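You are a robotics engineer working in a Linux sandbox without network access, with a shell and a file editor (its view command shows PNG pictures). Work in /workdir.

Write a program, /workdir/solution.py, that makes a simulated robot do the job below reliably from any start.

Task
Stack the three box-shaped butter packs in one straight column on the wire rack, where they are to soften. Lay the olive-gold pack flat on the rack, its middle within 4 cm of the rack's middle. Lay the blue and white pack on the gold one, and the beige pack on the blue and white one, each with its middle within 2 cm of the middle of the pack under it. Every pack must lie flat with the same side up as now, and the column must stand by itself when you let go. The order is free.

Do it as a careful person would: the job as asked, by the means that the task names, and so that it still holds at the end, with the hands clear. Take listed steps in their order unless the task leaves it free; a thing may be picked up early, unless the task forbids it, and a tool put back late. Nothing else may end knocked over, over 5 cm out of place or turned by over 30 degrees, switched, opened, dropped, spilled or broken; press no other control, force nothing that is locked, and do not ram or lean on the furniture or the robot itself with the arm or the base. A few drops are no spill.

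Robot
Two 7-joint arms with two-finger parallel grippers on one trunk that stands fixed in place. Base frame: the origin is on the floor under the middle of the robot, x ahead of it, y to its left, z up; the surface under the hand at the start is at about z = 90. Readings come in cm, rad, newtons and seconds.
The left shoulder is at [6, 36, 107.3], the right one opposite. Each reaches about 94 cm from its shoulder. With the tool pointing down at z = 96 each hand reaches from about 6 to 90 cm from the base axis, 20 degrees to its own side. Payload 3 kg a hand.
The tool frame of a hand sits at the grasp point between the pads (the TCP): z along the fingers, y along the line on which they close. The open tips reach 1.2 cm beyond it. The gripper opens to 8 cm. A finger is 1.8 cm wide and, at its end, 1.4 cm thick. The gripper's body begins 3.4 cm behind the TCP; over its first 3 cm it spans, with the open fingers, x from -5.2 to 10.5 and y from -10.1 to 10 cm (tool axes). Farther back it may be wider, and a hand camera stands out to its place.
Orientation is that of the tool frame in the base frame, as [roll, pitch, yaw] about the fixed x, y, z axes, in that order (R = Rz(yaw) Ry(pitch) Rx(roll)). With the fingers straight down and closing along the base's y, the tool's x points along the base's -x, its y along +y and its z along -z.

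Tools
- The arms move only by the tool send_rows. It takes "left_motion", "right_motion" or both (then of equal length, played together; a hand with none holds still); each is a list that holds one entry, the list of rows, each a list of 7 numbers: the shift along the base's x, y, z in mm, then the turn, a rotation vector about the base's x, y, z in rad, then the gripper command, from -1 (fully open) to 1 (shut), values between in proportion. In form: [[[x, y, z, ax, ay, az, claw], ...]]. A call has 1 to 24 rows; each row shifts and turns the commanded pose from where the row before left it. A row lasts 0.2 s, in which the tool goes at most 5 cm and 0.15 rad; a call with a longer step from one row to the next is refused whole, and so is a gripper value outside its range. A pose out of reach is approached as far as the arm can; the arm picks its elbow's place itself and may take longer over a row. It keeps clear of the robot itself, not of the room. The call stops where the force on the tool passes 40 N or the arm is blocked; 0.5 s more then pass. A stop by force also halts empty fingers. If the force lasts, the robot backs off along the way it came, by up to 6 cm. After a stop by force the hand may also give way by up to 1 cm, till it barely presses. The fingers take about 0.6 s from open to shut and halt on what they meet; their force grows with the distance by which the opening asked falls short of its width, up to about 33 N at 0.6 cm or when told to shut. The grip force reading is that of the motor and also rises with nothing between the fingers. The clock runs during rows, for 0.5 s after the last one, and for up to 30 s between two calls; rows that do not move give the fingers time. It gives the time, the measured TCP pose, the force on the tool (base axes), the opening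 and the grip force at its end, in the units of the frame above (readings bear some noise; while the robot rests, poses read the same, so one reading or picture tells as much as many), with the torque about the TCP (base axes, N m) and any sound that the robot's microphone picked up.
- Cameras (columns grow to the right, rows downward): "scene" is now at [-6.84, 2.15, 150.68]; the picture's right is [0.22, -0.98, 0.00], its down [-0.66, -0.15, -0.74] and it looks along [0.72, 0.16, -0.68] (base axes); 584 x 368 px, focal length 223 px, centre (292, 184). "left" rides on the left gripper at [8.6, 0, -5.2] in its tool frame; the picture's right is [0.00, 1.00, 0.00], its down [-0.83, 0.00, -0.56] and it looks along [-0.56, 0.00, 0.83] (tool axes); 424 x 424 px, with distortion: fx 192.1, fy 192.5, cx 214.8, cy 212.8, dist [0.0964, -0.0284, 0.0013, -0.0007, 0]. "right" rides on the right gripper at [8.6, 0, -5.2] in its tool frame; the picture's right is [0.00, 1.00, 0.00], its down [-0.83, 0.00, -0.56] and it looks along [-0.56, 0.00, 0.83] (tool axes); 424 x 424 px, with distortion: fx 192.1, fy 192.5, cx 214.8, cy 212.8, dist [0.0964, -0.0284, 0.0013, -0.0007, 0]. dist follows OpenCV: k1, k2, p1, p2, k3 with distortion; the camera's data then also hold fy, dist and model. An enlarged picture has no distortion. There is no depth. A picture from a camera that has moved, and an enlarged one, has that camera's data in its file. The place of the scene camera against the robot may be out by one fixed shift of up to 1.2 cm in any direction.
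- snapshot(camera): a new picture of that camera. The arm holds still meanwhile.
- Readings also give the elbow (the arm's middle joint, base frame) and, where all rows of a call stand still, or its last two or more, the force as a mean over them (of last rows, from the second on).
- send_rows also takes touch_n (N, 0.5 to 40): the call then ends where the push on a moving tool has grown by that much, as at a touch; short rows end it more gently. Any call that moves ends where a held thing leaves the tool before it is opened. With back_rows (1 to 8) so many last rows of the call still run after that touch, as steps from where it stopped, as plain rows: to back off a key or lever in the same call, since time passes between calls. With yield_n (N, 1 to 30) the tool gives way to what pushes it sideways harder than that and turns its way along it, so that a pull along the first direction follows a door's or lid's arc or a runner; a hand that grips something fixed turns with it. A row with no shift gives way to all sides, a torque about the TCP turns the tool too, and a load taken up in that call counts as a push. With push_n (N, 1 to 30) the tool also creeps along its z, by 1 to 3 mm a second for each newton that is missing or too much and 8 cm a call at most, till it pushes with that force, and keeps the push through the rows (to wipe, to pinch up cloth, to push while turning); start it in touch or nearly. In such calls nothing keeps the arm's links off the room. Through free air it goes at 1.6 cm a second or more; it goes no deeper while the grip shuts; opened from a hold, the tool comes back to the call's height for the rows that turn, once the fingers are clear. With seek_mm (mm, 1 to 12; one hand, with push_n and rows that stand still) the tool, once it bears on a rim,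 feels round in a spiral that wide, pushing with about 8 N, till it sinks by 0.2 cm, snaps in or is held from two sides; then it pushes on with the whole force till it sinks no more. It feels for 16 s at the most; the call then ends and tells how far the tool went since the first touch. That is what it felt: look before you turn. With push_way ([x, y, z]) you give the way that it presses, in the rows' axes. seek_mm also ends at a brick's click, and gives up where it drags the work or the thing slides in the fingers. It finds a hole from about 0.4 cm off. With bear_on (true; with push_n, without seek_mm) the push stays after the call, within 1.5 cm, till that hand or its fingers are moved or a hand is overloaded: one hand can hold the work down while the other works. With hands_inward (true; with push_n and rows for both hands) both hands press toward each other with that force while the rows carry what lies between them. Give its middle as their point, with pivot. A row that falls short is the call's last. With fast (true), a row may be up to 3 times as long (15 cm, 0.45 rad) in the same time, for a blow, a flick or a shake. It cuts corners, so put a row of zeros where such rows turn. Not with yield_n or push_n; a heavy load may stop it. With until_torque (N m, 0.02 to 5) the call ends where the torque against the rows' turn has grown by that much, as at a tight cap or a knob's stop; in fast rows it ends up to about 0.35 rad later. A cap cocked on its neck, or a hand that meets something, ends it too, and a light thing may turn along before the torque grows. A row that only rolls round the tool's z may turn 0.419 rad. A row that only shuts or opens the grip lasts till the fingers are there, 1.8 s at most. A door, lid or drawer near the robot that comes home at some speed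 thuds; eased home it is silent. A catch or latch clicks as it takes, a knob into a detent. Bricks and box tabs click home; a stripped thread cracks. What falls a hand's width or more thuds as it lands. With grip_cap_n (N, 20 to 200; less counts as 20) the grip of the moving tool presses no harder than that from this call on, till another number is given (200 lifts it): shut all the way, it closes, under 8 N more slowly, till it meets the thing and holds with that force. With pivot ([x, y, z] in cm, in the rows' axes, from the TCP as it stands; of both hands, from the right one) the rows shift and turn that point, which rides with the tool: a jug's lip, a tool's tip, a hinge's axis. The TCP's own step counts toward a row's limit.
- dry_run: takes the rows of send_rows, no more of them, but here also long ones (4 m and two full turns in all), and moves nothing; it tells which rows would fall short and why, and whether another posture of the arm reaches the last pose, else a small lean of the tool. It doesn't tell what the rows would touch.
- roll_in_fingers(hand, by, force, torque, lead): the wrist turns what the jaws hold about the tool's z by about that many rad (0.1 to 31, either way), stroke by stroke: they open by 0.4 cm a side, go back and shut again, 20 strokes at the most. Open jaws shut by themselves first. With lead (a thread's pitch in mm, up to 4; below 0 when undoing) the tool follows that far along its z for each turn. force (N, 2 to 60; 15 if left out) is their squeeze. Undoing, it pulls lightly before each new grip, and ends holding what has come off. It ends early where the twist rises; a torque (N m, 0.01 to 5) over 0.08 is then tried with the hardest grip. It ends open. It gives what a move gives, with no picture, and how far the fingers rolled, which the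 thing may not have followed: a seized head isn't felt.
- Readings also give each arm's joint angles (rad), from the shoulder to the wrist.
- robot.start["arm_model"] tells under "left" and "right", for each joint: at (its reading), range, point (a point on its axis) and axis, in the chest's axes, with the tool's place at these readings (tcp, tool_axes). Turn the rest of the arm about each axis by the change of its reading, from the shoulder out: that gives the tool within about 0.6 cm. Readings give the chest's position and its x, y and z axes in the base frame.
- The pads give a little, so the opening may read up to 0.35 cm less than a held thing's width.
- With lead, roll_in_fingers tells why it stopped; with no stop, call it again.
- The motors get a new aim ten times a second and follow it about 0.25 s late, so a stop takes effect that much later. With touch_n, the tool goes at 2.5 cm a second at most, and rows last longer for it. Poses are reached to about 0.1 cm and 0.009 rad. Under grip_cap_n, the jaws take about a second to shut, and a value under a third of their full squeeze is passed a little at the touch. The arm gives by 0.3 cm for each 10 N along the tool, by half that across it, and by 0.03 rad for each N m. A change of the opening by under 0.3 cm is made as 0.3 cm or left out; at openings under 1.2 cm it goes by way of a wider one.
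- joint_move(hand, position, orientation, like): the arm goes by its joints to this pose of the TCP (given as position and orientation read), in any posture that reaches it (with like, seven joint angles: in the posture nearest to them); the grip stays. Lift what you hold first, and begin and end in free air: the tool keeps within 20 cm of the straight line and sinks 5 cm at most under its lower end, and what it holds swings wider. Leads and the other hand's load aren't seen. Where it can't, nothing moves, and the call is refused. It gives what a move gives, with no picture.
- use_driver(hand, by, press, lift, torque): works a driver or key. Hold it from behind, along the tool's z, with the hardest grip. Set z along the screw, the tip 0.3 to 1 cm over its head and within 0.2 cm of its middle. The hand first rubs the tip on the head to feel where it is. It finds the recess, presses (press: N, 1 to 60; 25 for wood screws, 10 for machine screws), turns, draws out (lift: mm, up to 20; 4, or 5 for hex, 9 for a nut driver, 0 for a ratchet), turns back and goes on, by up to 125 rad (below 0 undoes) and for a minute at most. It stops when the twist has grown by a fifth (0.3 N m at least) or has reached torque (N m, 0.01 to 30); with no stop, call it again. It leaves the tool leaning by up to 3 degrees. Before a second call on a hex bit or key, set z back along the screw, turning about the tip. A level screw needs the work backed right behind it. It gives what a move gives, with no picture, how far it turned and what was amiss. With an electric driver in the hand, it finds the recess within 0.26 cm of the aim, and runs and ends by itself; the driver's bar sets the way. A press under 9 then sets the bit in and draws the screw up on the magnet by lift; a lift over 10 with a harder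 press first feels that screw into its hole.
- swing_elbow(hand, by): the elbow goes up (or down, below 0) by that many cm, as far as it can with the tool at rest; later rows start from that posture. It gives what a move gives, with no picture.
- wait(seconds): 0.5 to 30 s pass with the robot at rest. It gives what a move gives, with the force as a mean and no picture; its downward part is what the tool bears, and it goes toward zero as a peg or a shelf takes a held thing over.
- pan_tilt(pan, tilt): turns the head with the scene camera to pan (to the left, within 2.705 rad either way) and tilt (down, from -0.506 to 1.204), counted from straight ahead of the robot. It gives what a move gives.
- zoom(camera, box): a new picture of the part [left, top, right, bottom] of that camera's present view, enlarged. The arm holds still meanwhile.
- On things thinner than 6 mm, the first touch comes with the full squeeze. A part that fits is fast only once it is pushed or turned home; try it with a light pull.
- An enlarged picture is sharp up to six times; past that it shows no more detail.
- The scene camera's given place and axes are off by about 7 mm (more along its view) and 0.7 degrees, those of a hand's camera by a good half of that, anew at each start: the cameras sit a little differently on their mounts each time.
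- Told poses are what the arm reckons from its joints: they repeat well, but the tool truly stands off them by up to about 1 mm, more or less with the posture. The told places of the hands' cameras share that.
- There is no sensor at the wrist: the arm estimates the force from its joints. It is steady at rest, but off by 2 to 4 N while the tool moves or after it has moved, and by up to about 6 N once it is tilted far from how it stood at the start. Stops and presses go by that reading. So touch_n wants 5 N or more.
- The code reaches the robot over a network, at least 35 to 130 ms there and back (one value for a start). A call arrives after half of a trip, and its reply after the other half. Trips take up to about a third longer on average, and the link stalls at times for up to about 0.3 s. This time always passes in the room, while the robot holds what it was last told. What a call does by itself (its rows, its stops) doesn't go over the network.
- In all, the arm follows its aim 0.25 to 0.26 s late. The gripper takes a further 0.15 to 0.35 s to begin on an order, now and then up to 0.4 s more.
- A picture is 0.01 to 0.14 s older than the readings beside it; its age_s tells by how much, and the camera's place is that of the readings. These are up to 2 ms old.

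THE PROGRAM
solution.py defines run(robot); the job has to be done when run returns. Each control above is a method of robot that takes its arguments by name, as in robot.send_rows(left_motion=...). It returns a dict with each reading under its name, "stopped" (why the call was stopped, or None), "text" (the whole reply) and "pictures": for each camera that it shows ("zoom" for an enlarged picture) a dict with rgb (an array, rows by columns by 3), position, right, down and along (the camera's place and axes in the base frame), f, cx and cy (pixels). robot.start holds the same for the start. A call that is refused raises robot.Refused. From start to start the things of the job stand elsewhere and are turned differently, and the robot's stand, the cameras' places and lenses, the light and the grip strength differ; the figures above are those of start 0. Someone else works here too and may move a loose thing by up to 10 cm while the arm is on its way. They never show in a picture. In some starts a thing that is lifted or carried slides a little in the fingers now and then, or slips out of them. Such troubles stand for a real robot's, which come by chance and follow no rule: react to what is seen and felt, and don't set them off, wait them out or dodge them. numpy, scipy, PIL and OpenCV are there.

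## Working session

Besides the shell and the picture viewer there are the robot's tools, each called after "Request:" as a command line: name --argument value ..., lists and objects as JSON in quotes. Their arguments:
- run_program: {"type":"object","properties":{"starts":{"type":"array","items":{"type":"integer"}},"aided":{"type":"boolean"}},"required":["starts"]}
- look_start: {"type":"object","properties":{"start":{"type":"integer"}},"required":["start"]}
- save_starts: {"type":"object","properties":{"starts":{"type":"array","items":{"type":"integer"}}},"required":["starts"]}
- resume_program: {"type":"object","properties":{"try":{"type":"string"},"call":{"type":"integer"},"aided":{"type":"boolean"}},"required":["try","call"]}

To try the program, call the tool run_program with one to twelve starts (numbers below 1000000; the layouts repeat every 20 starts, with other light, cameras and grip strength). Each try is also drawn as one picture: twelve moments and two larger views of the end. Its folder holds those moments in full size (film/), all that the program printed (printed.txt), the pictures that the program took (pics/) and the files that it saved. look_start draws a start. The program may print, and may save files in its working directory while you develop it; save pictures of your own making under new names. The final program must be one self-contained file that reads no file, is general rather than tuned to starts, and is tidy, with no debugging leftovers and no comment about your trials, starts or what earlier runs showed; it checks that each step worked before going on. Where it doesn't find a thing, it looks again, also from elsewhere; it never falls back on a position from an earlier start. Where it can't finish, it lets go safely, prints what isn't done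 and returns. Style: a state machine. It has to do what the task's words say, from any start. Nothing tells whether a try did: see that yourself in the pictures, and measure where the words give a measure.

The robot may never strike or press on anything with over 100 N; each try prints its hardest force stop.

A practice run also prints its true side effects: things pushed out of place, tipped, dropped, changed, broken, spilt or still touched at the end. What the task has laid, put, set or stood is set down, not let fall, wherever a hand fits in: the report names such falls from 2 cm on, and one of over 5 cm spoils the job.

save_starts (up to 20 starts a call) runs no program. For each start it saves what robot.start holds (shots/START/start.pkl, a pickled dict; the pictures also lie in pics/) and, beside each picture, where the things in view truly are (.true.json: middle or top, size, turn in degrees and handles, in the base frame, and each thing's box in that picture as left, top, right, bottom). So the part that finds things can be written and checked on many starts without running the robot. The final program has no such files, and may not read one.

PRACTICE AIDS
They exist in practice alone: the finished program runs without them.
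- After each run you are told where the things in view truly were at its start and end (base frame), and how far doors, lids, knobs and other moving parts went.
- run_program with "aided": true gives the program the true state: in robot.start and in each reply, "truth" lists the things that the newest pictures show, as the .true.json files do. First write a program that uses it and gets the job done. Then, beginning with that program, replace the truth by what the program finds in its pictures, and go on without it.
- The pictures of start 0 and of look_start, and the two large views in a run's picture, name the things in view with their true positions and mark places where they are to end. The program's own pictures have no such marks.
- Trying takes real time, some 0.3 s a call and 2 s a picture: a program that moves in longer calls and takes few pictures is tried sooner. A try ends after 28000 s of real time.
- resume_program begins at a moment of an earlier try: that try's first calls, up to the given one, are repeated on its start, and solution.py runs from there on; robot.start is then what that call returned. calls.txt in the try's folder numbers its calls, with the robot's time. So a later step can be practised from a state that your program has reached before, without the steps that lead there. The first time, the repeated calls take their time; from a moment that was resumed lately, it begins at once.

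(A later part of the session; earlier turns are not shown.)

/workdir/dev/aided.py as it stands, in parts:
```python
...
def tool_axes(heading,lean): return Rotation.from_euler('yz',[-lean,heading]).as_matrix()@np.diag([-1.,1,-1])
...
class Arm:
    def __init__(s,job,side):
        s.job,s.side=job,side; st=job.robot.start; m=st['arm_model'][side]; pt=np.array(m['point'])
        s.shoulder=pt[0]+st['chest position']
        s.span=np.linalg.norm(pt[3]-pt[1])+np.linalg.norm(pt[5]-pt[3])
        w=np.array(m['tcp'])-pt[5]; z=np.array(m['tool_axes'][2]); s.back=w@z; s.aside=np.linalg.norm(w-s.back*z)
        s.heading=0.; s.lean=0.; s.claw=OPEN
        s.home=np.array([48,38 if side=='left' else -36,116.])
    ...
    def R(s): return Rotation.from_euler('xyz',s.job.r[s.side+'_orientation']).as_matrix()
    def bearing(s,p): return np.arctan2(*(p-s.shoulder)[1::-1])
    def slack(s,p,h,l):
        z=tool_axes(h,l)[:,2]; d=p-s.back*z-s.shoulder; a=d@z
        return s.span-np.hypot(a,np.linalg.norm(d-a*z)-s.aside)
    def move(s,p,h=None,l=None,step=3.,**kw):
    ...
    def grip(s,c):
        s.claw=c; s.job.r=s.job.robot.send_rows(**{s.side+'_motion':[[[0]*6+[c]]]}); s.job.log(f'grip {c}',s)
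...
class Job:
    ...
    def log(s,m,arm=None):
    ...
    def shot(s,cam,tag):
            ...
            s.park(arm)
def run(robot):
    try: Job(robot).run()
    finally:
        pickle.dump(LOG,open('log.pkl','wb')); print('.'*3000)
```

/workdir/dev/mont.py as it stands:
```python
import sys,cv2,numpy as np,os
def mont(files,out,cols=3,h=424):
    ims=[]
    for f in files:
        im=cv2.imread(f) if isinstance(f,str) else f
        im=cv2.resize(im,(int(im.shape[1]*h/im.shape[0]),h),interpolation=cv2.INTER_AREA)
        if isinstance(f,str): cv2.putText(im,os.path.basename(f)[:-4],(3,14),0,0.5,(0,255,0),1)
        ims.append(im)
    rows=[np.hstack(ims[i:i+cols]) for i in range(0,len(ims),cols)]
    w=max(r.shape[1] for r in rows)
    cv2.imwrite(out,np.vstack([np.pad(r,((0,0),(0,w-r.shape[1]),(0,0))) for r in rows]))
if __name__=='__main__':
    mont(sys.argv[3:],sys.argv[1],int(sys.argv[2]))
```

Request:
run_program --starts '[1,2,3,4,5,6,8,9]' --aided true

```text
start 1: the program ran to its end; ended at 144 s after 132 calls; force stops 0; side effects: none; picture: runs/004_start1/film.png
truly, at the start (base frame, cm): butter pack middle [51.0, -10.0, 92.0], turned -90.0 degrees; cooling rack top [60.2, 13.3, 91.8], turned 3.0 degrees; butter pack middle [64.0, -10.0, 92.0], turned -90.0 degrees; butter pack middle [77.0, -10.0, 92.0], turned -90.0 degrees; cooling rack middle [60.2, 13.3, 90.9], turned 3.0 degrees; clear cake box middle [55.2, 41.2, 91.8], turned -60.0 degrees; cake box lid middle [69.1, 49.2, 94.3], turned to 162.0 degrees (shut 0.0, open 162.0)
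truly, at the end (base frame, cm): butter pack middle [60.3, 13.3, 93.8], turned -125.0 degrees; butter pack middle [60.3, 13.3, 97.8], turned -125.0 degrees; butter pack middle [60.3, 13.4, 101.8], turned -125.0 degrees; clear cake box middle [55.2, 41.2, 91.8], turned -60.0 degrees; cake box lid middle [69.1, 49.2, 94.3], turned to 162.0 degrees (shut 0.0, open 162.0); cooling rack middle [60.2, 13.3, 90.9], turned 3.0 degrees; pumpkin cake middle [82.3, 45.3, 92.5]; paper square middle [83.3, 47.0, 90.1], its own corners [[78.4, 55.8, 90.0], [74.0, 43.9, 90.0], [88.7, 37.8, 90.0], [89.0, 51.7, 90.5]], 100% lying open
truly, parts that move: cake box lid turns from 0 (shut) to 162 (open) degrees: 162 at the start, 162 to 162 on the way, 162 at the end
...................................................................................................................................................................................................................................................................................................................................................................................................................................................................................................................................................................................................................................................................................................................................................................................................................................................................................................................................................................................................................................................................................................................................................................................................................................................................................................................................................................................................................................................................................................................................................................................................................................................................................................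................................................................................................................................................................................................................................................................................................................................................................................................................................................................................................................................................................................................................................................................................................................................................................................................................................................................................................

start 2: the program ran to its end; ended at 158 s after 150 calls; force stops 0; side effects: none; picture: runs/004_start2/film.png
truly, at the start (base frame, cm): butter pack middle [51.0, -5.0, 92.0], turned -90.0 degrees; cooling rack top [71.1, 18.9, 91.8], turned -176.0 degrees; butter pack middle [64.0, -5.0, 92.0], turned -90.0 degrees; butter pack middle [77.0, -5.0, 92.0], turned -90.0 degrees; cooling rack middle [71.1, 18.9, 90.9], turned -176.0 degrees; clear cake box middle [55.2, 46.2, 91.8], turned -60.0 degrees; cake box lid middle [69.0, 54.2, 94.3], turned to 162.0 degrees (shut 0.0, open 162.0); pumpkin cake middle [82.3, 50.3, 92.5]; paper square middle [83.2, 52.1, 90.1], its own corners [[78.4, 60.8, 90.0], [74.0, 48.9, 90.0], [88.7, 42.8, 90.0], [89.0, 56.8, 90.5]], 100% lying open
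truly, at the end (base frame, cm): butter pack middle [71.1, 19.0, 93.8], turned 56.0 degrees; butter pack middle [71.2, 19.0, 97.8], turned 56.0 degrees; butter pack middle [71.2, 19.1, 101.8], turned 56.0 degrees; clear cake box middle [55.2, 46.2, 91.8], turned -60.0 degrees; cake box lid middle [69.0, 54.2, 94.3], turned to 162.0 degrees (shut 0.0, open 162.0); cooling rack middle [71.1, 18.9, 90.9], turned -176.0 degrees; pumpkin cake middle [82.3, 50.3, 92.5]
truly, parts that move: cake box lid turns from 0 (shut) to 162 (open) degrees: 162 at the start, 162 to 162 on the way, 162 at the end
.................................................................................................................................................................................................................................................................................................................................................................................................................................................................................................................................................................................................................................................................................................................................................................................................................................................................................................................................................................................................................................................................................................................................................................................................................................................................................................................................................................................................................................................................................................................................................................................................................................................................................................................................................................................................................................................................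..................................................................................................................................................................................................................................................................................................................................................................................................................................................................................................................................................................................................................................................................................................................................

start 3: the program ran to its end; ended at 92 s after 102 calls; force stops 0; side effects: none; picture: runs/004_start3/film.png
truly, at the start (base frame, cm): butter pack middle [46.0, -10.0, 92.0], turned -90.0 degrees; cooling rack top [63.6, 11.0, 91.8], turned 5.0 degrees; butter pack middle [59.0, -10.0, 92.0], turned -90.0 degrees; butter pack middle [72.0, -10.0, 92.0], turned -90.0 degrees; cooling rack middle [63.6, 11.0, 90.9], turned 5.0 degrees; clear cake box middle [50.2, 41.2, 91.8], turned -60.0 degrees; cake box lid middle [64.1, 49.2, 94.3], turned to 162.0 degrees (shut 0.0, open 162.0); pumpkin cake middle [77.3, 45.3, 92.5]; paper square middle [78.3, 47.0, 90.1], its own corners [[73.4, 55.8, 90.0], [69.0, 43.9, 90.0], [83.7, 37.8, 90.0], [84.0, 51.7, 90.5]], 100% lying open
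truly, at the end (base frame, cm): butter pack middle [63.6, 11.1, 93.8], turned -125.0 degrees; cooling rack top [63.6, 11.0, 91.8], turned 5.0 degrees; butter pack middle [63.5, 11.1, 97.8], turned -125.0 degrees; butter pack middle [63.4, 11.2, 101.8], turned -125.0 degrees; clear cake box middle [50.2, 41.2, 91.8], turned -60.0 degrees; cake box lid middle [64.1, 49.2, 94.3], turned to 162.0 degrees (shut 0.0, open 162.0); pumpkin cake middle [77.3, 45.3, 92.5]; cooling rack middle [63.6, 11.0, 90.9], turned 5.0 degrees; paper square middle [78.3, 47.0, 90.1], its own corners [[73.4, 55.8, 90.0], [69.0, 43.9, 90.0], [83.7, 37.8, 90.0], [84.0, 51.7, 90.5]], 100% lying open
truly, parts that move: cake box lid turns from 0 (shut) to 162 (open) degrees: 162 at the start, 162 to 162 on the way, 162 at the end
..........................................................................................................................................................................................................................................................................................................................................................................................................................................................................................................................................................................................................................................................................................................................................................................................................................................................................................................................................................................................................................................................................................................................................................................................................................................................................................................................................................................................................................................................................................................................................................................................................................................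.........................................................................................................................................................................................................................................................................................................................................................................................................................................................................................................................................................................................................................................................................................................................................................................................................................................................................................................................................................

start 4: the program ran to its end; ended at 115 s after 111 calls; force stops 0; side effects: none; picture: runs/004_start4/film.png
truly, at the start (base frame, cm): butter pack middle [51.0, -10.0, 92.0], turned -90.0 degrees; cooling rack top [74.4, 15.5, 91.8], turned -175.0 degrees; butter pack middle [64.0, -10.0, 92.0], turned -90.0 degrees; butter pack middle [77.0, -10.0, 92.0], turned -90.0 degrees; cooling rack middle [74.4, 15.5, 90.9], turned -175.0 degrees; clear cake box middle [55.2, 41.2, 91.8], turned -60.0 degrees; cake box lid middle [69.1, 49.2, 94.3], turned to 162.0 degrees (shut 0.0, open 162.0); pumpkin cake middle [82.3, 45.3, 92.5]; paper square middle [83.3, 47.0, 90.1], its own corners [[78.4, 55.8, 90.0], [74.0, 43.9, 90.0], [88.7, 37.8, 90.0], [89.0, 51.7, 90.5]], 100% lying open
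truly, at the end (base frame, cm): butter pack middle [74.3, 15.3, 93.8], turned 55.0 degrees; butter pack middle [74.2, 15.2, 97.8], turned 55.0 degrees; butter pack middle [74.2, 14.9, 101.8], turned 55.0 degrees; clear cake box middle [55.2, 41.2, 91.8], turned -60.0 degrees; cake box lid middle [69.1, 49.2, 94.3], turned to 162.0 degrees (shut 0.0, open 162.0); pumpkin cake middle [82.3, 45.3, 92.5]; cooling rack middle [74.4, 15.5, 90.9], turned -175.0 degrees; paper square middle [83.3, 47.0, 90.1], its own corners [[78.4, 55.8, 90.0], [74.0, 43.9, 90.0], [88.7, 37.8, 90.0], [89.0, 51.7, 90.5]], 100% lying open
truly, parts that move: cake box lid turns from 0 (shut) to 162 (open) degrees: 162 at the start, 162 to 162 on the way, 162 at the end
......................................................................................................................................................................................................................................................................................................................................................................................................................................................................................................................................................................................................................................................................................................................................................................................................................................................................................................................................................................................................................................................................................................................................................................................................................................................................................................................................................................................................................................................................................................................................................................................................................................................................................................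.............................................................................................................................................................................................................................................................................................................................................................................................................................................................................................................................................................................................................................................................................................................................................................................................................................................................................................

start 5: the program ran to its end; ended at 92 s after 91 calls; force stops 0; side effects: none; picture: runs/004_start5/film.png
truly, at the start (base frame, cm): butter pack middle [51.0, -10.0, 92.0], turned -90.0 degrees; cooling rack top [69.7, 13.8, 91.8], turned 173.0 degrees; butter pack middle [64.0, -10.0, 92.0], turned -90.0 degrees; butter pack middle [77.0, -10.0, 92.0], turned -90.0 degrees; cooling rack middle [69.7, 13.8, 90.9], turned 173.0 degrees; clear cake box middle [55.2, 41.2, 91.8], turned -60.0 degrees; cake box lid middle [69.1, 49.2, 94.3], turned to 162.0 degrees (shut 0.0, open 162.0)
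truly, at the end (base frame, cm): butter pack middle [69.7, 13.8, 93.8], turned -125.0 degrees; cooling rack top [69.7, 13.8, 91.8], turned 173.0 degrees; butter pack middle [69.7, 13.9, 97.8], turned -125.0 degrees; butter pack middle [69.7, 13.9, 101.8], turned -125.0 degrees; clear cake box middle [55.2, 41.2, 91.8], turned -60.0 degrees; cake box lid middle [69.1, 49.2, 94.3], turned to 162.0 degrees (shut 0.0, open 162.0); cooling rack middle [69.7, 13.8, 90.9], turned 173.0 degrees; pumpkin cake middle [82.3, 45.3, 92.5]; paper square middle [83.3, 47.0, 90.1], its own corners [[78.4, 55.8, 90.0], [74.0, 43.9, 90.0], [88.7, 37.8, 90.0], [89.0, 51.7, 90.5]], 100% lying open
truly, parts that move: cake box lid turns from 0 (shut) to 162 (open) degrees: 162 at the start, 162 to 162 on the way, 162 at the end
......................................................................................................................................................................................................................................................................................................................................................................................................................................................................................................................................................................................................................................................................................................................................................................................................................................................................................................................................................................................................................................................................................................................................................................................................................................................................................................................................................................................................................................................................................................................................................................................................................................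.............................................................................................................................................................................................................................................................................................................................................................................................................................................................................................................................................................................................................................................................................................................................................................................................................................................................................................................................................................

start 6: the program ran to its end; ended at 135 s after 129 calls; force stops 0; side effects: none; picture: runs/004_start6/film.png
truly, at the start (base frame, cm): butter pack middle [51.0, -5.0, 92.0], turned -90.0 degrees; cooling rack top [66.0, 16.8, 91.8], turned 3.0 degrees; butter pack middle [64.0, -5.0, 92.0], turned -90.0 degrees; butter pack middle [77.0, -5.0, 92.0], turned -90.0 degrees; cooling rack middle [66.0, 16.8, 90.9], turned 3.0 degrees; clear cake box middle [55.2, 46.2, 91.8], turned -60.0 degrees; cake box lid middle [69.1, 54.2, 94.3], turned to 162.0 degrees (shut 0.0, open 162.0); pumpkin cake middle [82.3, 50.3, 92.5]; paper square middle [83.3, 52.0, 90.1], its own corners [[78.4, 60.8, 90.0], [74.0, 48.9, 90.0], [88.7, 42.8, 90.0], [89.0, 56.7, 90.5]], 100% lying open
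truly, at the end (base frame, cm): butter pack middle [65.9, 16.7, 93.8], turned -125.0 degrees; cooling rack top [66.0, 16.8, 91.8], turned 3.0 degrees; butter pack middle [66.0, 16.8, 97.8], turned -125.0 degrees; butter pack middle [66.1, 16.9, 101.8], turned -125.0 degrees; clear cake box middle [55.2, 46.2, 91.8], turned -60.0 degrees; cake box lid middle [69.1, 54.2, 94.3], turned to 162.0 degrees (shut 0.0, open 162.0); cooling rack middle [66.0, 16.8, 90.9], turned 3.0 degrees; pumpkin cake middle [82.3, 50.3, 92.5]
truly, parts that move: cake box lid turns from 0 (shut) to 162 (open) degrees: 162 at the start, 162 to 162 on the way, 162 at the end
.....................................................................................................................................................................................................................................................................................................................................................................................................................................................................................................................................................................................................................................................................................................................................................................................................................................................................................................................................................................................................................................................................................................................................................................................................................................................................................................................................................................................................................................................................................................................................................................................................................................................................................................................................................................................................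..............................................................................................................................................................................................................................................................................................................................................................................................................................................................................................................................................................................................................................................................................................................................................................................................

start 8: the program ran to its end; ended at 97 s after 99 calls; force stops 0; side effects: none; picture: runs/004_start8/film.png
truly, at the start (base frame, cm): butter pack middle [46.0, -5.0, 92.0], turned -90.0 degrees; cooling rack top [58.9, 17.9, 91.8], turned 4.0 degrees; butter pack middle [59.0, -5.0, 92.0], turned -90.0 degrees; butter pack middle [72.0, -5.0, 92.0], turned -90.0 degrees; cooling rack middle [58.9, 17.9, 90.9], turned 4.0 degrees; clear cake box middle [50.2, 46.2, 91.8], turned -60.0 degrees; cake box lid middle [64.0, 54.2, 94.3], turned to 162.0 degrees (shut 0.0, open 162.0); pumpkin cake middle [77.3, 50.3, 92.5]
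truly, at the end (base frame, cm): butter pack middle [58.9, 18.0, 93.8], turned -125.0 degrees; cooling rack top [58.9, 17.9, 91.8], turned 5.0 degrees; butter pack middle [58.9, 18.0, 97.8], turned -125.0 degrees; butter pack middle [58.9, 18.0, 101.8], turned -125.0 degrees; clear cake box middle [50.2, 46.2, 91.8], turned -60.0 degrees; cake box lid middle [64.0, 54.2, 94.3], turned to 162.0 degrees (shut 0.0, open 162.0); cooling rack middle [58.9, 17.9, 90.9], turned 5.0 degrees; pumpkin cake middle [77.3, 50.3, 92.5]; paper square middle [78.2, 52.1, 90.1], its own corners [[73.4, 60.8, 90.0], [69.0, 48.9, 90.0], [83.7, 42.8, 90.0], [84.0, 56.8, 90.5]], 100% lying open
truly, parts that move: cake box lid turns from 0 (shut) to 162 (open) degrees: 162 at the start, 162 to 162 on the way, 162 at the end
..........................................................................................................................................................................................................................................................................................................................................................................................................................................................................................................................................................................................................................................................................................................................................................................................................................................................................................................................................................................................................................................................................................................................................................................................................................................................................................................................................................................................................................................................................................................................................................................................................................................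.........................................................................................................................................................................................................................................................................................................................................................................................................................................................................................................................................................................................................................................................................................................................................................................................................................................................................................................................................................

start 9: the program ran to its end; ended at 78 s after 84 calls; force stops 0; side effects: none; picture: runs/004_start9/film.png
truly, at the start (base frame, cm): butter pack middle [51.0, -10.0, 92.0], turned -90.0 degrees; cooling rack top [63.0, 15.6, 91.8], turned -5.0 degrees; butter pack middle [64.0, -10.0, 92.0], turned -90.0 degrees; butter pack middle [77.0, -10.0, 92.0], turned -90.0 degrees; cooling rack middle [63.0, 15.6, 90.9], turned -5.0 degrees; clear cake box middle [55.2, 41.2, 91.8], turned -60.0 degrees; cake box lid middle [69.0, 49.2, 94.3], turned to 162.0 degrees (shut 0.0, open 162.0)
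truly, at the end (base frame, cm): butter pack middle [63.0, 15.6, 93.8], turned -125.0 degrees; cooling rack top [63.0, 15.6, 91.8], turned -5.0 degrees; butter pack middle [63.0, 15.5, 97.8], turned -125.0 degrees; butter pack middle [62.9, 15.6, 101.8], turned -125.0 degrees; clear cake box middle [55.2, 41.2, 91.8], turned -60.0 degrees; cake box lid middle [69.0, 49.2, 94.3], turned to 162.0 degrees (shut 0.0, open 162.0); cooling rack middle [63.0, 15.6, 90.9], turned -5.0 degrees; pumpkin cake middle [82.3, 45.3, 92.5]; paper square middle [83.2, 47.1, 90.1], its own corners [[78.4, 55.8, 90.0], [74.0, 43.9, 90.0], [88.7, 37.8, 90.0], [89.0, 51.8, 90.5]], 100% lying open
truly, parts that move: cake box lid turns from 0 (shut) to 162 (open) degrees: 162 at the start, 162 to 162 on the way, 162 at the end
........................................................................................................................................................................................................................................................................................................................................................................................................................................................................................................................................................................................................................................................................................................................................................................................................................................................................................................................................................................................................................................................................................................................................................................................................................................................................................................................................................................................................................................................................................................................................................................................................................................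...........................................................................................................................................................................................................................................................................................................................................................................................................................................................................................................................................................................................................................................................................................................................................................................................................................................................................................................................................................
```

```bash
cd /workdir; sed -i "s/; print('.'\*3000)//" dev/aided.py; cat > dev/events.py <<'E'
import sys,re,glob,numpy as np
for d in sys.argv[1:]:
    f=glob.glob(d+'/log.txt') or [d+'/printed.txt']
    L=open(f[0]).read().split('\n'); print('##',d); head=''; pos={}; held=None; tool=None; prev=''
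    for l in L:
        if re.match(r'\s*\d+\.\d ',l):
            prev,head=head,re.sub(r' el \[.*?\]| F \[.*?\]| stop None|n\d|stopped in|the force on the tool','',l)[:120]
            if 'gripped' in l: held=l.split()[4]; tool=None
            if 'grip -1' in l: held=None
            if 'sound' in l or 'left the' in l or 'slip' in l: print('   !',l[:250])
        elif l.startswith('          '):
            m=re.match(r'\s*(\w+) \((.*?)\)(?: in tool \[(.*?)\])?',l); k=m[1]; v=np.array(eval(m[2]),float)
            if k==held:
                if m[3]:
                    t=np.array(m[3].split(),float)
                    if tool is not None and (np.abs(t-tool).max()>.25) or v[4]>1: print('   slide',k,tool,t,v,'|',head)
                    tool=t
            elif k in pos and np.abs(v-pos[k])[:3].max()>.5: print('   moved',k,pos[k],v,'|',head)
            pos[k]=v
        elif l.startswith(('LOST','MOVED','TUMB','DONE','CORR','refused')) or (l.startswith('PLAN') and 'True' in l): print('  ',l[:16])
E
python3 dev/events.py runs/003_start0 runs/004_*; grep -h elbow runs/004_start1/printed.txt
```

```text
## runs/003_start0
   PLAN beige True 
   moved beige [ 82. -10.  92. -90.   0.] [ 89.2  -7.5  92.  -92.    0. ] |   65.2 move right [ 82. -10.  93.] h90 l20 err 2.60 stop  row 3 (right hand):  changed by as much as was asked; the comm
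   PLAN beige True 
## runs/004_start1
   moved gold [ 51. -10.  92. -90.   0.] [ 48.9 -16.4  92.  -90.    0. ] |   13.4 move right [ 51.  -10.   92.3] h90 l0 err 0.05  op 8.01
   LOST
   !   35.2 move right [ 48.9 -16.4  97.8] h90 l0 err 0.10 stop stopped in row 3 (right hand): the held thing left the tool; the commanded pose is now the n3 el [10.68, -33.71, 139.5] op 1.28 F [0.3, 1.3, -0.3]
   LOST
   !   56.2 move right [55.2  0.2 97.8] h55 l0 err 6.32 stop stopped in row 6 (right hand): the held thing left the tool; the commanded pose is now the n3 el [17.0, -29.6, 137.4] op 0.0 F [1.0, 0.4, 0.8]
   slide gold [0.1 0.  0.3] [ 5.9 -0.2  5.8] [  50.8  -11.2   92.  -102.     0. ] |   56.2 move right [55.2  0.2 97.8] h55 l0 err 6.32 stop  row 6 (right hand): the held thing left the tool; the commanded
   LOST
   DONE
## runs/004_start2
   !   16.1 move left [62.1  8.2 97.8] h55 l0 err 17.04 stop stopped in row 1 (left hand): the held thing left the tool; the commanded pose is now the  n3 el [19.86, 26.61, 135.29] op 0.96 F [-1.7, 0.7, -0.7]
   LOST
   !   59.7 move left [64.  -5.  97.8] h-90 l0 err 0.07 stop stopped in row 3 (left hand): the held thing left the tool; the commanded pose is now the  n3 el [26.28, 22.4, 129.01] op 4.32 F [0.2, 0.8, 0.2]
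   LOST
   moved beige [ 77.  -5.  92. -90.   0.] [ 78.5  -5.4  92.  -91.    0. ] |   99.3 move left [ 77.   -2.3 100.5] h-90 l20 err 0.20  op 7.98
   moved beige [ 78.5  -5.4  92.  -91.    0. ] [ 79.5  -5.6  92.  -91.    0. ] |   99.3 shot left hover beige 
   MOVED
   moved beige [ 79.5  -5.6  92.  -91.    0. ] [ 82.9  -6.4  92.  -89.    0. ] |  100.6 move left [ 76.1  -1.8 108.5] h-90 l20 err 0.02  op 7.98
   PLAN beige True 
   DONE
## runs/004_start3
   !   17.6 move right [54.6  0.3 97.8] h55 l0 err 0.02 stop stopped in row 6 (right hand): the held thing left the tool; the commanded pose is now the n3 el [19.81, -26.9, 135.52] op 3.52 F [-1.2, -0.6, 0.5]
   slide gold [ 0.  -0.   0.4] [2.6 0.3 4. ] [  52.9   -1.7   93.8 -118.     0. ] |   17.6 move right [54.6  0.3 97.8] h55 l0 err 0.02 stop  row 6 (right hand): the held thing left the tool; the commanded
   LOST
   DONE
## runs/004_start4
   slide gold [ 0.  -0.1  0.3] [ 0.3 -0.   0.3] [64.7  4.9 97.5 55.   0. ] |   20.8 move left [64.9  5.2 97.8] h55 l0 err 0.12  op 6.19
   slide blue [-0.1 -0.   0.3] [ 0.2 -0.   0.3] [69.   2.1 99.3 55.   0. ] |   51.1 move left [69.   2.3 99.6] h55 l0 err 0.11  op 6.19
   PLAN beige True 
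   slide beige [ 0.  -0.1  0.3] [0.3 0.  0.3] [ 65.8   3.7 103.2  55.    0. ] |  103.4 move left [ 66.    3.8 103.6] h55 l0 err 0.15  op 6.19
   DONE
## runs/004_start5
   moved blue [ 64. -10.  92. -90.   0.] [ 65.4 -15.6  92.  -89.    0. ] |   33.9 move right [ 64.  -11.4 100.5] h90 l10 err 0.09  op 7.99
   moved blue [ 65.4 -15.6  92.  -89.    0. ] [ 65.5 -16.1  92.  -89.    0. ] |   33.9 shot right hover blue 
   MOVED
   DONE
## runs/004_start6
   !   42.5 move right [64.  -6.  98.1] h90 l10 err 0.04 stop stopped in row 3 (right hand): the held thing left the tool; the commanded pose is now the n3 el [24.79, -31.11, 133.59] op 4.22 F [-1.3, 0.2, 0.9]
   LOST
   !   84.8 move right [77.  -6.  98.1] h90 l10 err 0.03 stop stopped in row 3 (right hand): the held thing left the tool; the commanded pose is now the n3 el [32.59, -26.91, 123.89] op 1.18 F [-0.5, 0.0, 1.5]
   LOST
   !  103.5 move right [77.1 -6.6 98.1] h90 l10 err 0.09 stop stopped in row 3 (right hand): the held thing left the tool; the commanded pose is now the n3 el [32.71, -27.11, 123.8] op 5.18 F [-0.6, 0.8, 1.0]
   LOST
   DONE
## runs/004_start8
   moved gold [ 46.  -5.  92. -90.   0.] [ 49.1 -14.2  92.  -91.    0. ] |   12.8 move right [46.  -5.  92.3] h90 l0 err 0.08  op 8.0
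   LOST
   DONE
## runs/004_start9
   DONE
elbow before [0.0, 37.89, 139.29] [0.122, -0.445, -0.147, 2.292, -0.061, 1.29, 0.005]
elbow before [-0.18, -36.19, 139.41] [0.017, -0.445, -0.016, 2.297, -0.005, 1.286, 0.007]
elbow before [0.09, -35.98, 139.4] [0.003, -0.436, -0.003, 2.293, 0.0, 1.283, 0.01]
elbow before [-0.0, -35.99, 139.41] [-0.002, -0.442, 0.003, 2.293, 0.0, 1.285, 0.007]
elbow before [-0.0, -37.2, 139.4] [0.093, -0.442, -0.079, 2.292, -0.035, 1.293, 0.037]
elbow before [0.1, 35.2, 139.41] [-0.091, -0.438, 0.033, 2.295, 0.021, 1.281, -0.068]
elbow before [0.4, 30.8, 138.99] [-0.415, -0.469, 0.311, 2.292, 0.148, 1.295, -0.168]
elbow after [0.29, 32.82, 139.3] [-0.274, -0.447, 0.192, 2.288, 0.086, 1.295, -0.127]
elbow before [0.1, -39.39, 139.21] [0.253, -0.452, -0.218, 2.292, -0.094, 1.295, 0.08]
```

```bash
cd /workdir; cat > dev/data.py <<'E'
import pickle,glob,numpy as np,cv2,sys
sys.path.insert(0,'/workdir/dev')
from mont import mont
def load(d): return pickle.load(open(d+'/log.pkl','rb'))
def bgr(e,t=''):
    im=e['pic']['rgb'][:,:,::-1].copy(); cv2.putText(im,t+e['tag'],(3,14),0,0.5,(0,255,0),1); return im
E
python3 - <<'E'
import sys; sys.path.insert(0,'dev')
from data import *
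ims=[]
for i,d in enumerate(sorted(glob.glob('runs/004_*'))+['runs/003_start7']):
    L=[e for e in load(d) if e['tag']=='survey']
    ims.append(bgr(L[[0,1,2,-1,1,2,-1,2,2][i]],d[-2:]))
mont(ims,'dev/a.png',3,368)
E
```

```text
(no output)
```

View /workdir/dev/a.png

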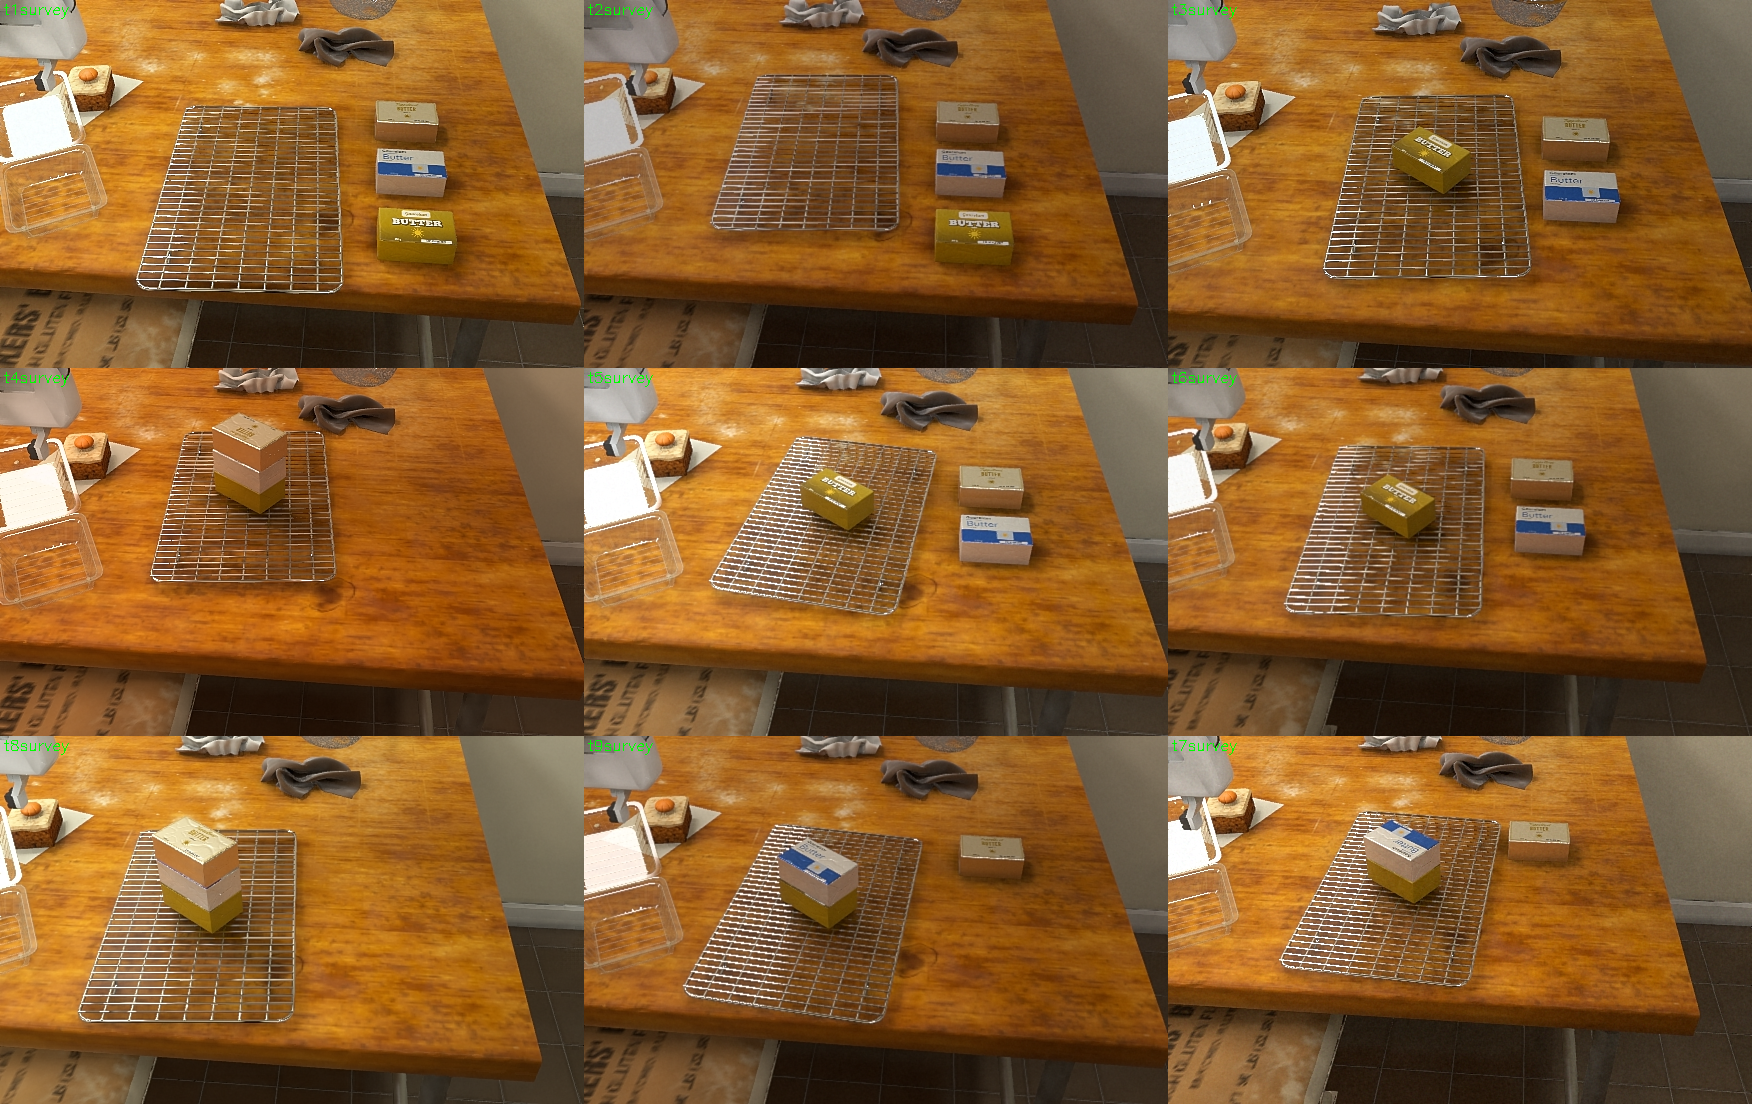

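```bash
cd /workdir; python3 - <<'E'
import sys; sys.path.insert(0,'dev')
from data import *
ims=[]
for d in ['runs/004_start5','runs/004_start4']:
    L=load(d)
    for t in ['hover beige','around beige','above beige','placed beige','hover gold','above gold','above blue','placed blue']:
        ims.append(bgr([e for e in L if e['tag']==t and e['cam']!='scene'][-1]))
mont(ims,'dev/a.png',4,340)
ims=[]
for d in ['runs/004_start5','runs/004_start4']:
    L=load(d)
    for t in ['above gold','stage blue','above beige']:
        ims.append(bgr([e for e in L if e['tag']==t and e['cam']=='scene'][-1]))
mont(ims,'dev/b.png',3,300)
E
```

```text
(no output)
```

View /workdir/dev/a.png

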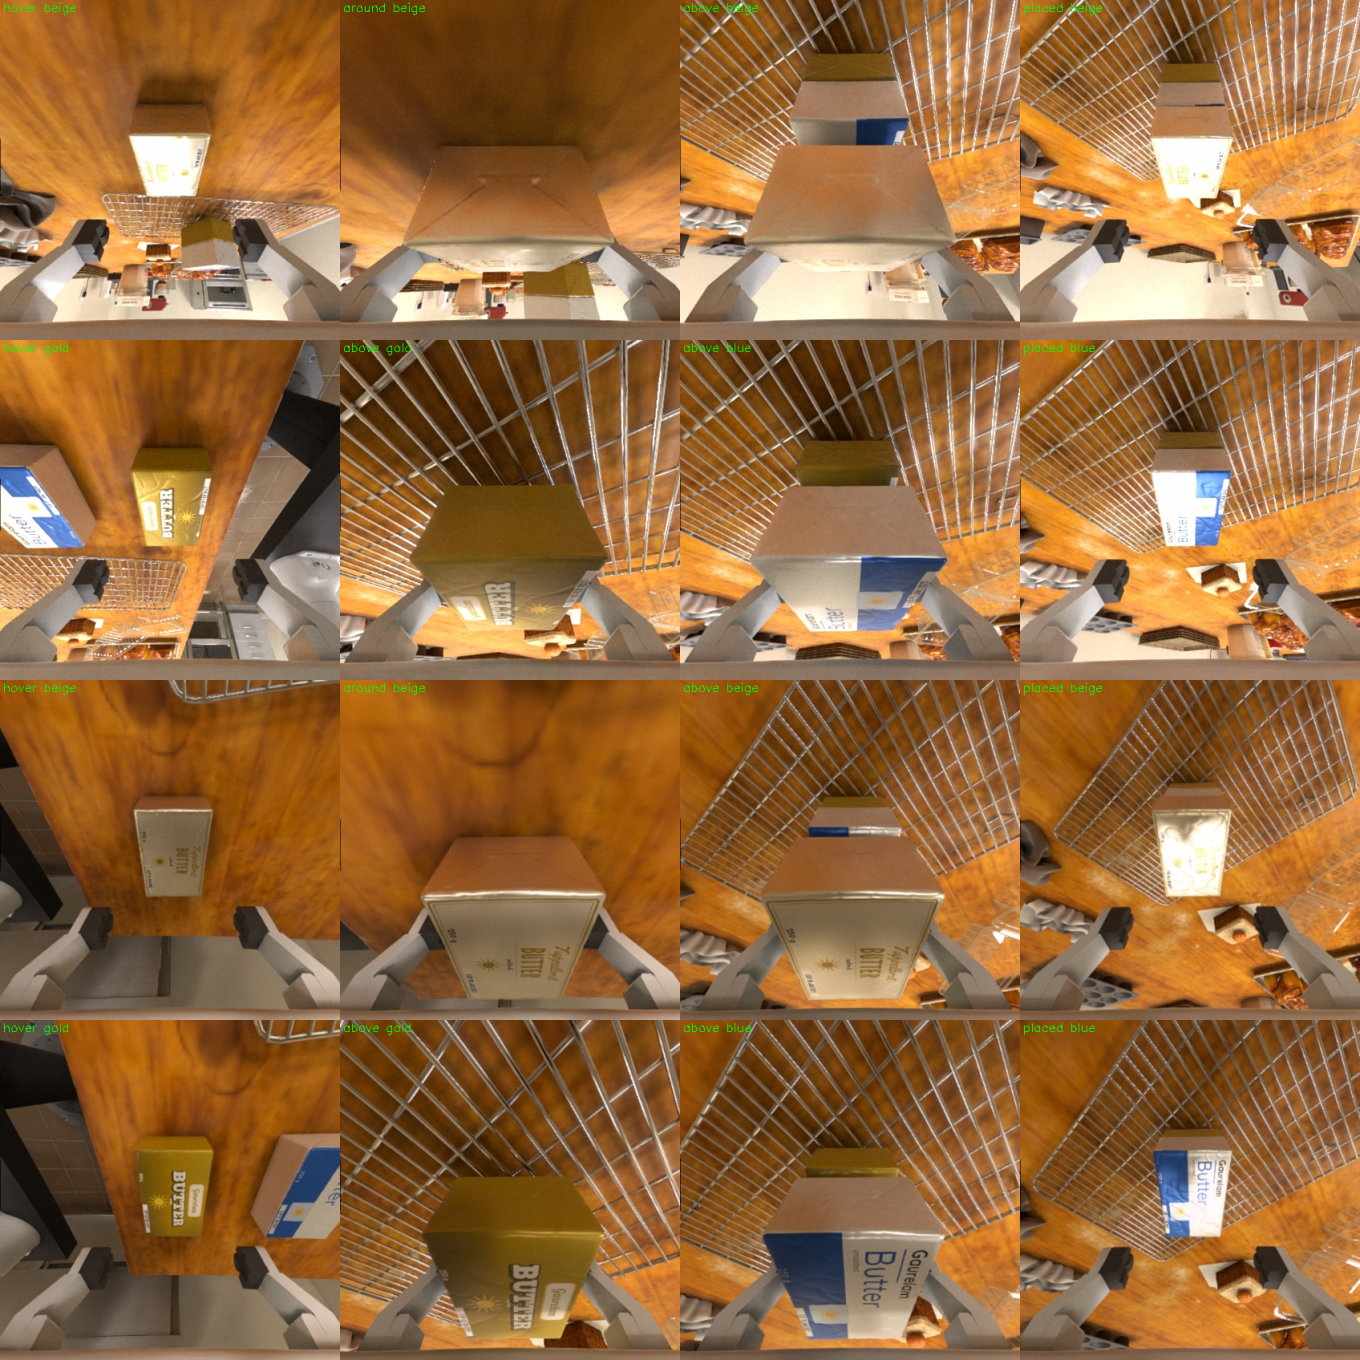

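View /workdir/dev/b.png

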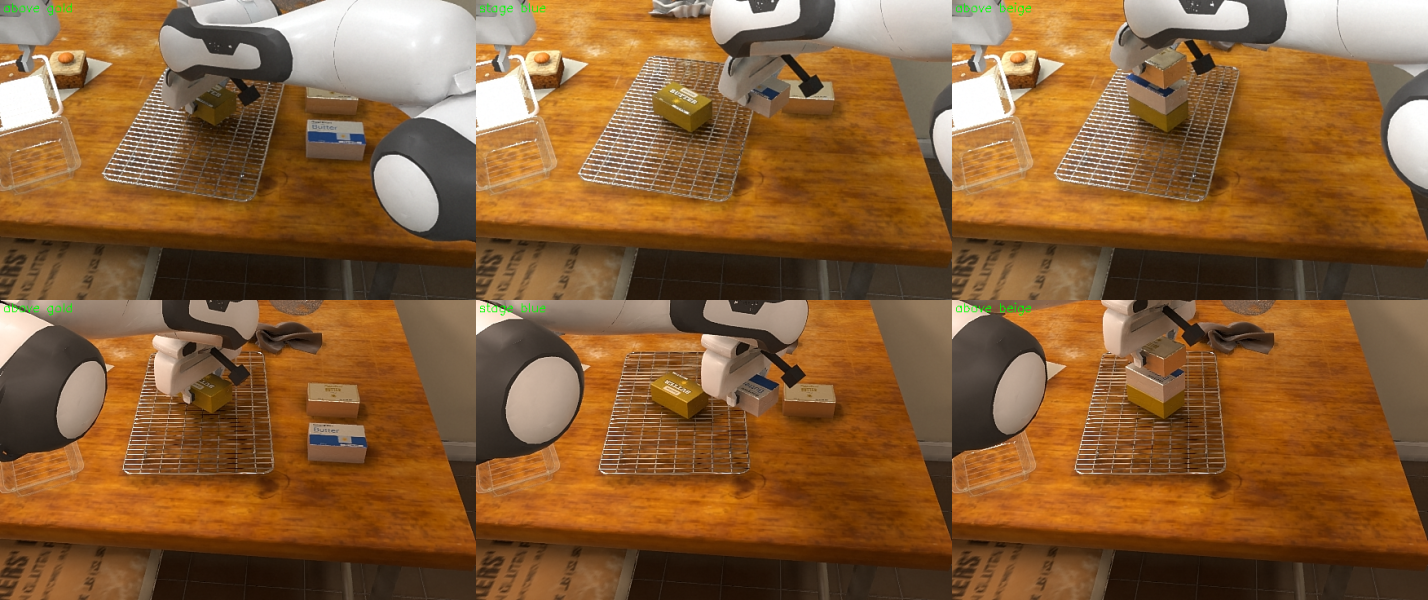

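```bash
cd /workdir; python3 - <<'E'
s=open('dev/aided.py').read()
s=s[:s.index('def run(robot)')]+'''
def run(robot):
    j=Job(robot); j.scene=robot.snapshot(camera='scene')['pictures']['scene']; j.shot('scene','s'); a=j.arms['right']
    c=np.array(j.packs['beige']['centre']); b=a.bearing(c); l=np.radians(35); u=np.array([np.cos(b),np.sin(b),0])
    z=tool_axes(b,l)[:,2]; tip=c+[0,0,2]; g=tip+[0,0,1.5]-0.0*u
    print(a.slack(g,b,l),a.slack(g-6*z,b,l))
    a.grip(0.0)
    a.move(g-14*z,b,l); a.move(g-5*z); j.shot('right','pre'); a.move(g+[0,0,1.0]); a.move(g-[0,0,1.5],touch_n=5); j.shot('right','touch')
    a.move(a.p-[0,0,.15]); a.move(a.p-u*3,step=.6); j.shot('right','drag');  a.move(a.p-u*7,step=.6); j.shot('right','drag'); j.shot('scene','drag')
    a.move(a.p+[0,0,5])
'''
open('solution.py','w').write(s)
E
```

```text
(no output)
```

Request:
resume_program --try "runs/003_start0" --call 66 --aided true

```text
start 0: the program ran to its end; ended at 86 s after 16 calls; force stops 0; side effects: none; picture: runs/005_start0/film.png
truly, at the start (base frame, cm): butter pack middle [56.0, -10.0, 92.0], turned -90.0 degrees; cooling rack top [75.4, 14.4, 91.8], turned 7.0 degrees; butter pack middle [69.0, -10.0, 92.0], turned -90.0 degrees; butter pack middle [82.0, -10.0, 92.0], turned -90.0 degrees; clear cake box middle [60.2, 41.2, 91.8], turned -60.0 degrees; cooling rack middle [75.4, 14.4, 90.9], turned 7.0 degrees; cake box lid middle [74.1, 49.2, 94.3], turned to 162.0 degrees (shut 0.0, open 162.0)
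truly, at the end (base frame, cm): butter pack middle [75.4, 14.3, 93.8], turned 55.0 degrees; cooling rack top [75.4, 14.4, 91.8], turned 7.0 degrees; butter pack middle [75.5, 14.2, 97.8], turned 55.0 degrees; butter pack middle [83.1, -10.2, 92.0], turned -112.0 degrees; cooling rack middle [75.4, 14.4, 90.9], turned 7.0 degrees; clear cake box middle [60.2, 41.2, 91.8], turned -60.0 degrees; crumpled rag middle [108.4, 1.1, 91.6], its own corners [[112.7, 10.3, 90.1], [105.1, 1.5, 90.1], [102.6, -7.6, 90.1], [118.0, -1.8, 90.2]], 38% lying open; cake box lid middle [74.1, 49.2, 94.3], turned to 162.0 degrees (shut 0.0, open 162.0)
truly, parts that move: cake box lid turns from 0 (shut) to 162 (open) degrees: 162 at the start, 162 to 162 on the way, 162 at the end
  70.9 shot scene s n3
          gold (75.4, 14.3, 93.8, 55.0, 0) 
          blue (75.5, 14.2, 97.8, 55.0, 0) 
          beige (89.2, -7.5, 92.0, -92.0, 0) 
          rack (75.4, 14.4, 90.9, 7.0, 0) 
3.0699357796863467 6.318907555230737
  72.2 grip 0.0 n3 el [0.09, -36.11, 139.4] op 3.99 F [2.2, -2.9, -0.1]
  75.8 move right [ 81.6 -10.1 107. ] h19 l35 err 0.08 stop None n3 el [28.49, -30.09, 130.21] op 3.99 F [0.9, -1.6, 0.4]
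  77.3 move right [86.5 -8.4 99.6] h19 l35 err 0.04 stop None n3 el [33.5, -28.29, 123.11] op 3.99 F [0.5, -2.2, 2.5]
  77.3 shot right pre n3
  78.3 move right [89.2 -7.5 96.5] h19 l35 err 0.09 stop None n3 el [35.59, -27.29, 118.11] op 3.99 F [1.2, -1.3, 2.3]
  79.7 move right [89.2 -7.5 94. ] h19 l35 err 1.53 stop stopped in row 1 (right hand): the force on the tool changed by as much as was asked; the  n3 el [35.71, -27.22, 117.78] op 3.99 F [-0.3, -2.4, 0.5]
  79.7 shot right touch n3
  80.5 move right [89.1 -7.5 95.4] h19 l35 err 0.15 stop None n3 el [35.71, -27.22, 117.78] op 3.99 F [-0.4, -2.4, 3.1]
  82.0 move right [86.3 -8.5 95.5] h19 l35 err 0.04 stop None n3 el [34.2, -28.0, 121.71] op 3.99 F [1.8, 0.0, 3.8]
          beige (87.6, -8.1, 92.0, -98.0, 0) in tool [ 1.  -0.1  3.7] 
  82.0 shot right drag n3
  85.1 move right [ 79.7 -10.8  95.6] h19 l35 err 0.08 stop None n3 el [30.49, -29.31, 127.8] op 3.99 F [2.9, -1.5, 5.1]
          beige (83.1, -10.2, 92.0, -112.0, 0) in tool [-0.7 -0.6  4.8] 
  85.1 shot right drag n3
  85.1 shot scene drag n3
  86.1 move right [ 79.8 -10.7 100.5] h19 l35 err 0.21 stop None n3 el [28.91, -29.9, 129.81] op 3.99 F [0.2, -0.2, 1.6]
```

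```bash
cd /workdir; cat >> dev/data.py <<'E'
from scipy.spatial.transform import Rotation
HALF=np.array([5,3.1,2.])
def proj(p,P):
    d=np.asarray(P)-p['position']; z=d@p['along']; x=d@p['right']/z; y=d@p['down']/z
    if 'dist' in p:
        k1,k2,p1,p2,k3=p['dist']; r=x*x+y*y; f=1+k1*r+k2*r*r
        x,y=x*f+2*p1*x*y+p2*(r+2*x*x),y*f+p1*(r+2*y*y)+2*p2*x*y
    return np.stack([x*p['f']+p['cx'],y*p.get('fy',p['f'])+p['cy']],-1)
def alldata(pat='runs/00[34]_*'):
    for d in sorted(glob.glob(pat)):
        if glob.glob(d+'/log.pkl'):
            for i,e in enumerate(load(d)): yield d,i,e
E
cat > dev/col.py <<'E'
from data import *
S=[]
for d,i,e in alldata():
    if e['tag'].split()[0] not in('survey','hover','high','placed','above','around'): continue
    p=e['pic']; im=cv2.GaussianBlur(p['rgb'],(0,0),1).astype(float); H,W=im.shape[:2]
    if e['cam']=='scene' and e['tag']!='survey': continue
    f=im.reshape(-1,3); w=f[(f[:,0]>50)&(f[:,2]<.3*f[:,0])&(f[:,1]<.75*f[:,0])&(f[:,0]<245)]
    wood=np.median(np.log((w[:,1]+8)/(w[:,0]+8))),np.median(np.log((w[:,2]+8)/(w[:,0]+8))),np.median(w[:,0])
    def add(lbl,P):
        uv=np.round(proj(p,P)).astype(int); ok=(uv[:,0]>=0)&(uv[:,0]<W)&(uv[:,1]>=0)&(uv[:,1]<H)
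        c=im[uv[ok,1],uv[ok,0]]
        for q in c: S.append((e['cam']=='scene',lbl,*q,*wood))
    for j,(k,t) in enumerate(e['packs'].items()):
        if e['cam']!='scene' and k!=e['tag'].split()[1]: continue
        c=np.array(t['centre']); R=Rotation.from_euler('z',t['yaw'],degrees=True).as_matrix()
        covered=any(np.linalg.norm(np.array(o['centre'])-c-[0,0,4])<2 for o in e['packs'].values())
        for ax in range(3):
            for sg in(-1,1):
                n=R[:,ax]*sg; v=p['position']-(c+n*HALF[ax]); 
                if n@v/np.linalg.norm(v)<.3 or (ax==2 and covered): continue
                q=np.random.uniform(-.5,.5,(12,3)); q[:,ax]=sg
                add(2*j+(ax!=2),c+(q*HALF)@R.T)
    for q in w[np.random.randint(len(w),size=10)]: S.append((e['cam']=='scene',6,*q,*wood))
S=np.array(S); np.save('dev/S.npy',S)
cols=[(0,200,200),(0,90,90),(255,0,0),(255,0,255),(0,200,0),(0,0,255),(128,128,128)]
out=[]
for sc in(1,0):
    im=np.full((700,800,3),255,np.uint8); T=S[S[:,0]==sc]; T=T[np.random.permutation(len(T))]
    a=np.log((T[:,3]+8)/(T[:,2]+8))-T[:,5]; b=np.log((T[:,4]+8)/(T[:,3]+8))
    for x in np.arange(-.2,1.4,.2): cv2.line(im,(int(x*500+150),0),(int(x*500+150),700),(220,220,220)); cv2.putText(im,f'{x:.1f}',(int(x*500+150),690),0,.4,(0,0,0))
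    for y in np.arange(-3,1,.5): cv2.line(im,(0,int(150-y*180)),(800,int(150-y*180)),(220,220,220)); cv2.putText(im,f'{y:.1f}',(0,int(150-y*180)),0,.4,(0,0,0))
    for x,y,l in zip(a,b,T[:,1]): cv2.circle(im,(int(x*500+150),int(150-y*180)),1,cols[int(l)],-1)
    out.append(im); print(np.percentile(T[:,5:8],[0,10,50,90,100],axis=0).round(2))
cv2.imwrite('dev/a.png',np.hstack(out))
E
PYTHONPATH=dev python3 dev/col.py
```

```text
Traceback (most recent call last):
  File "/workdir/dev/col.py", line 1, in <module>
    from data import *
  File "/workdir/dev/data.py", line 1, in <module>
    import pickle,glob,numpy as np,cv2,sys
ModuleNotFoundError: No module named 'cv2'
```

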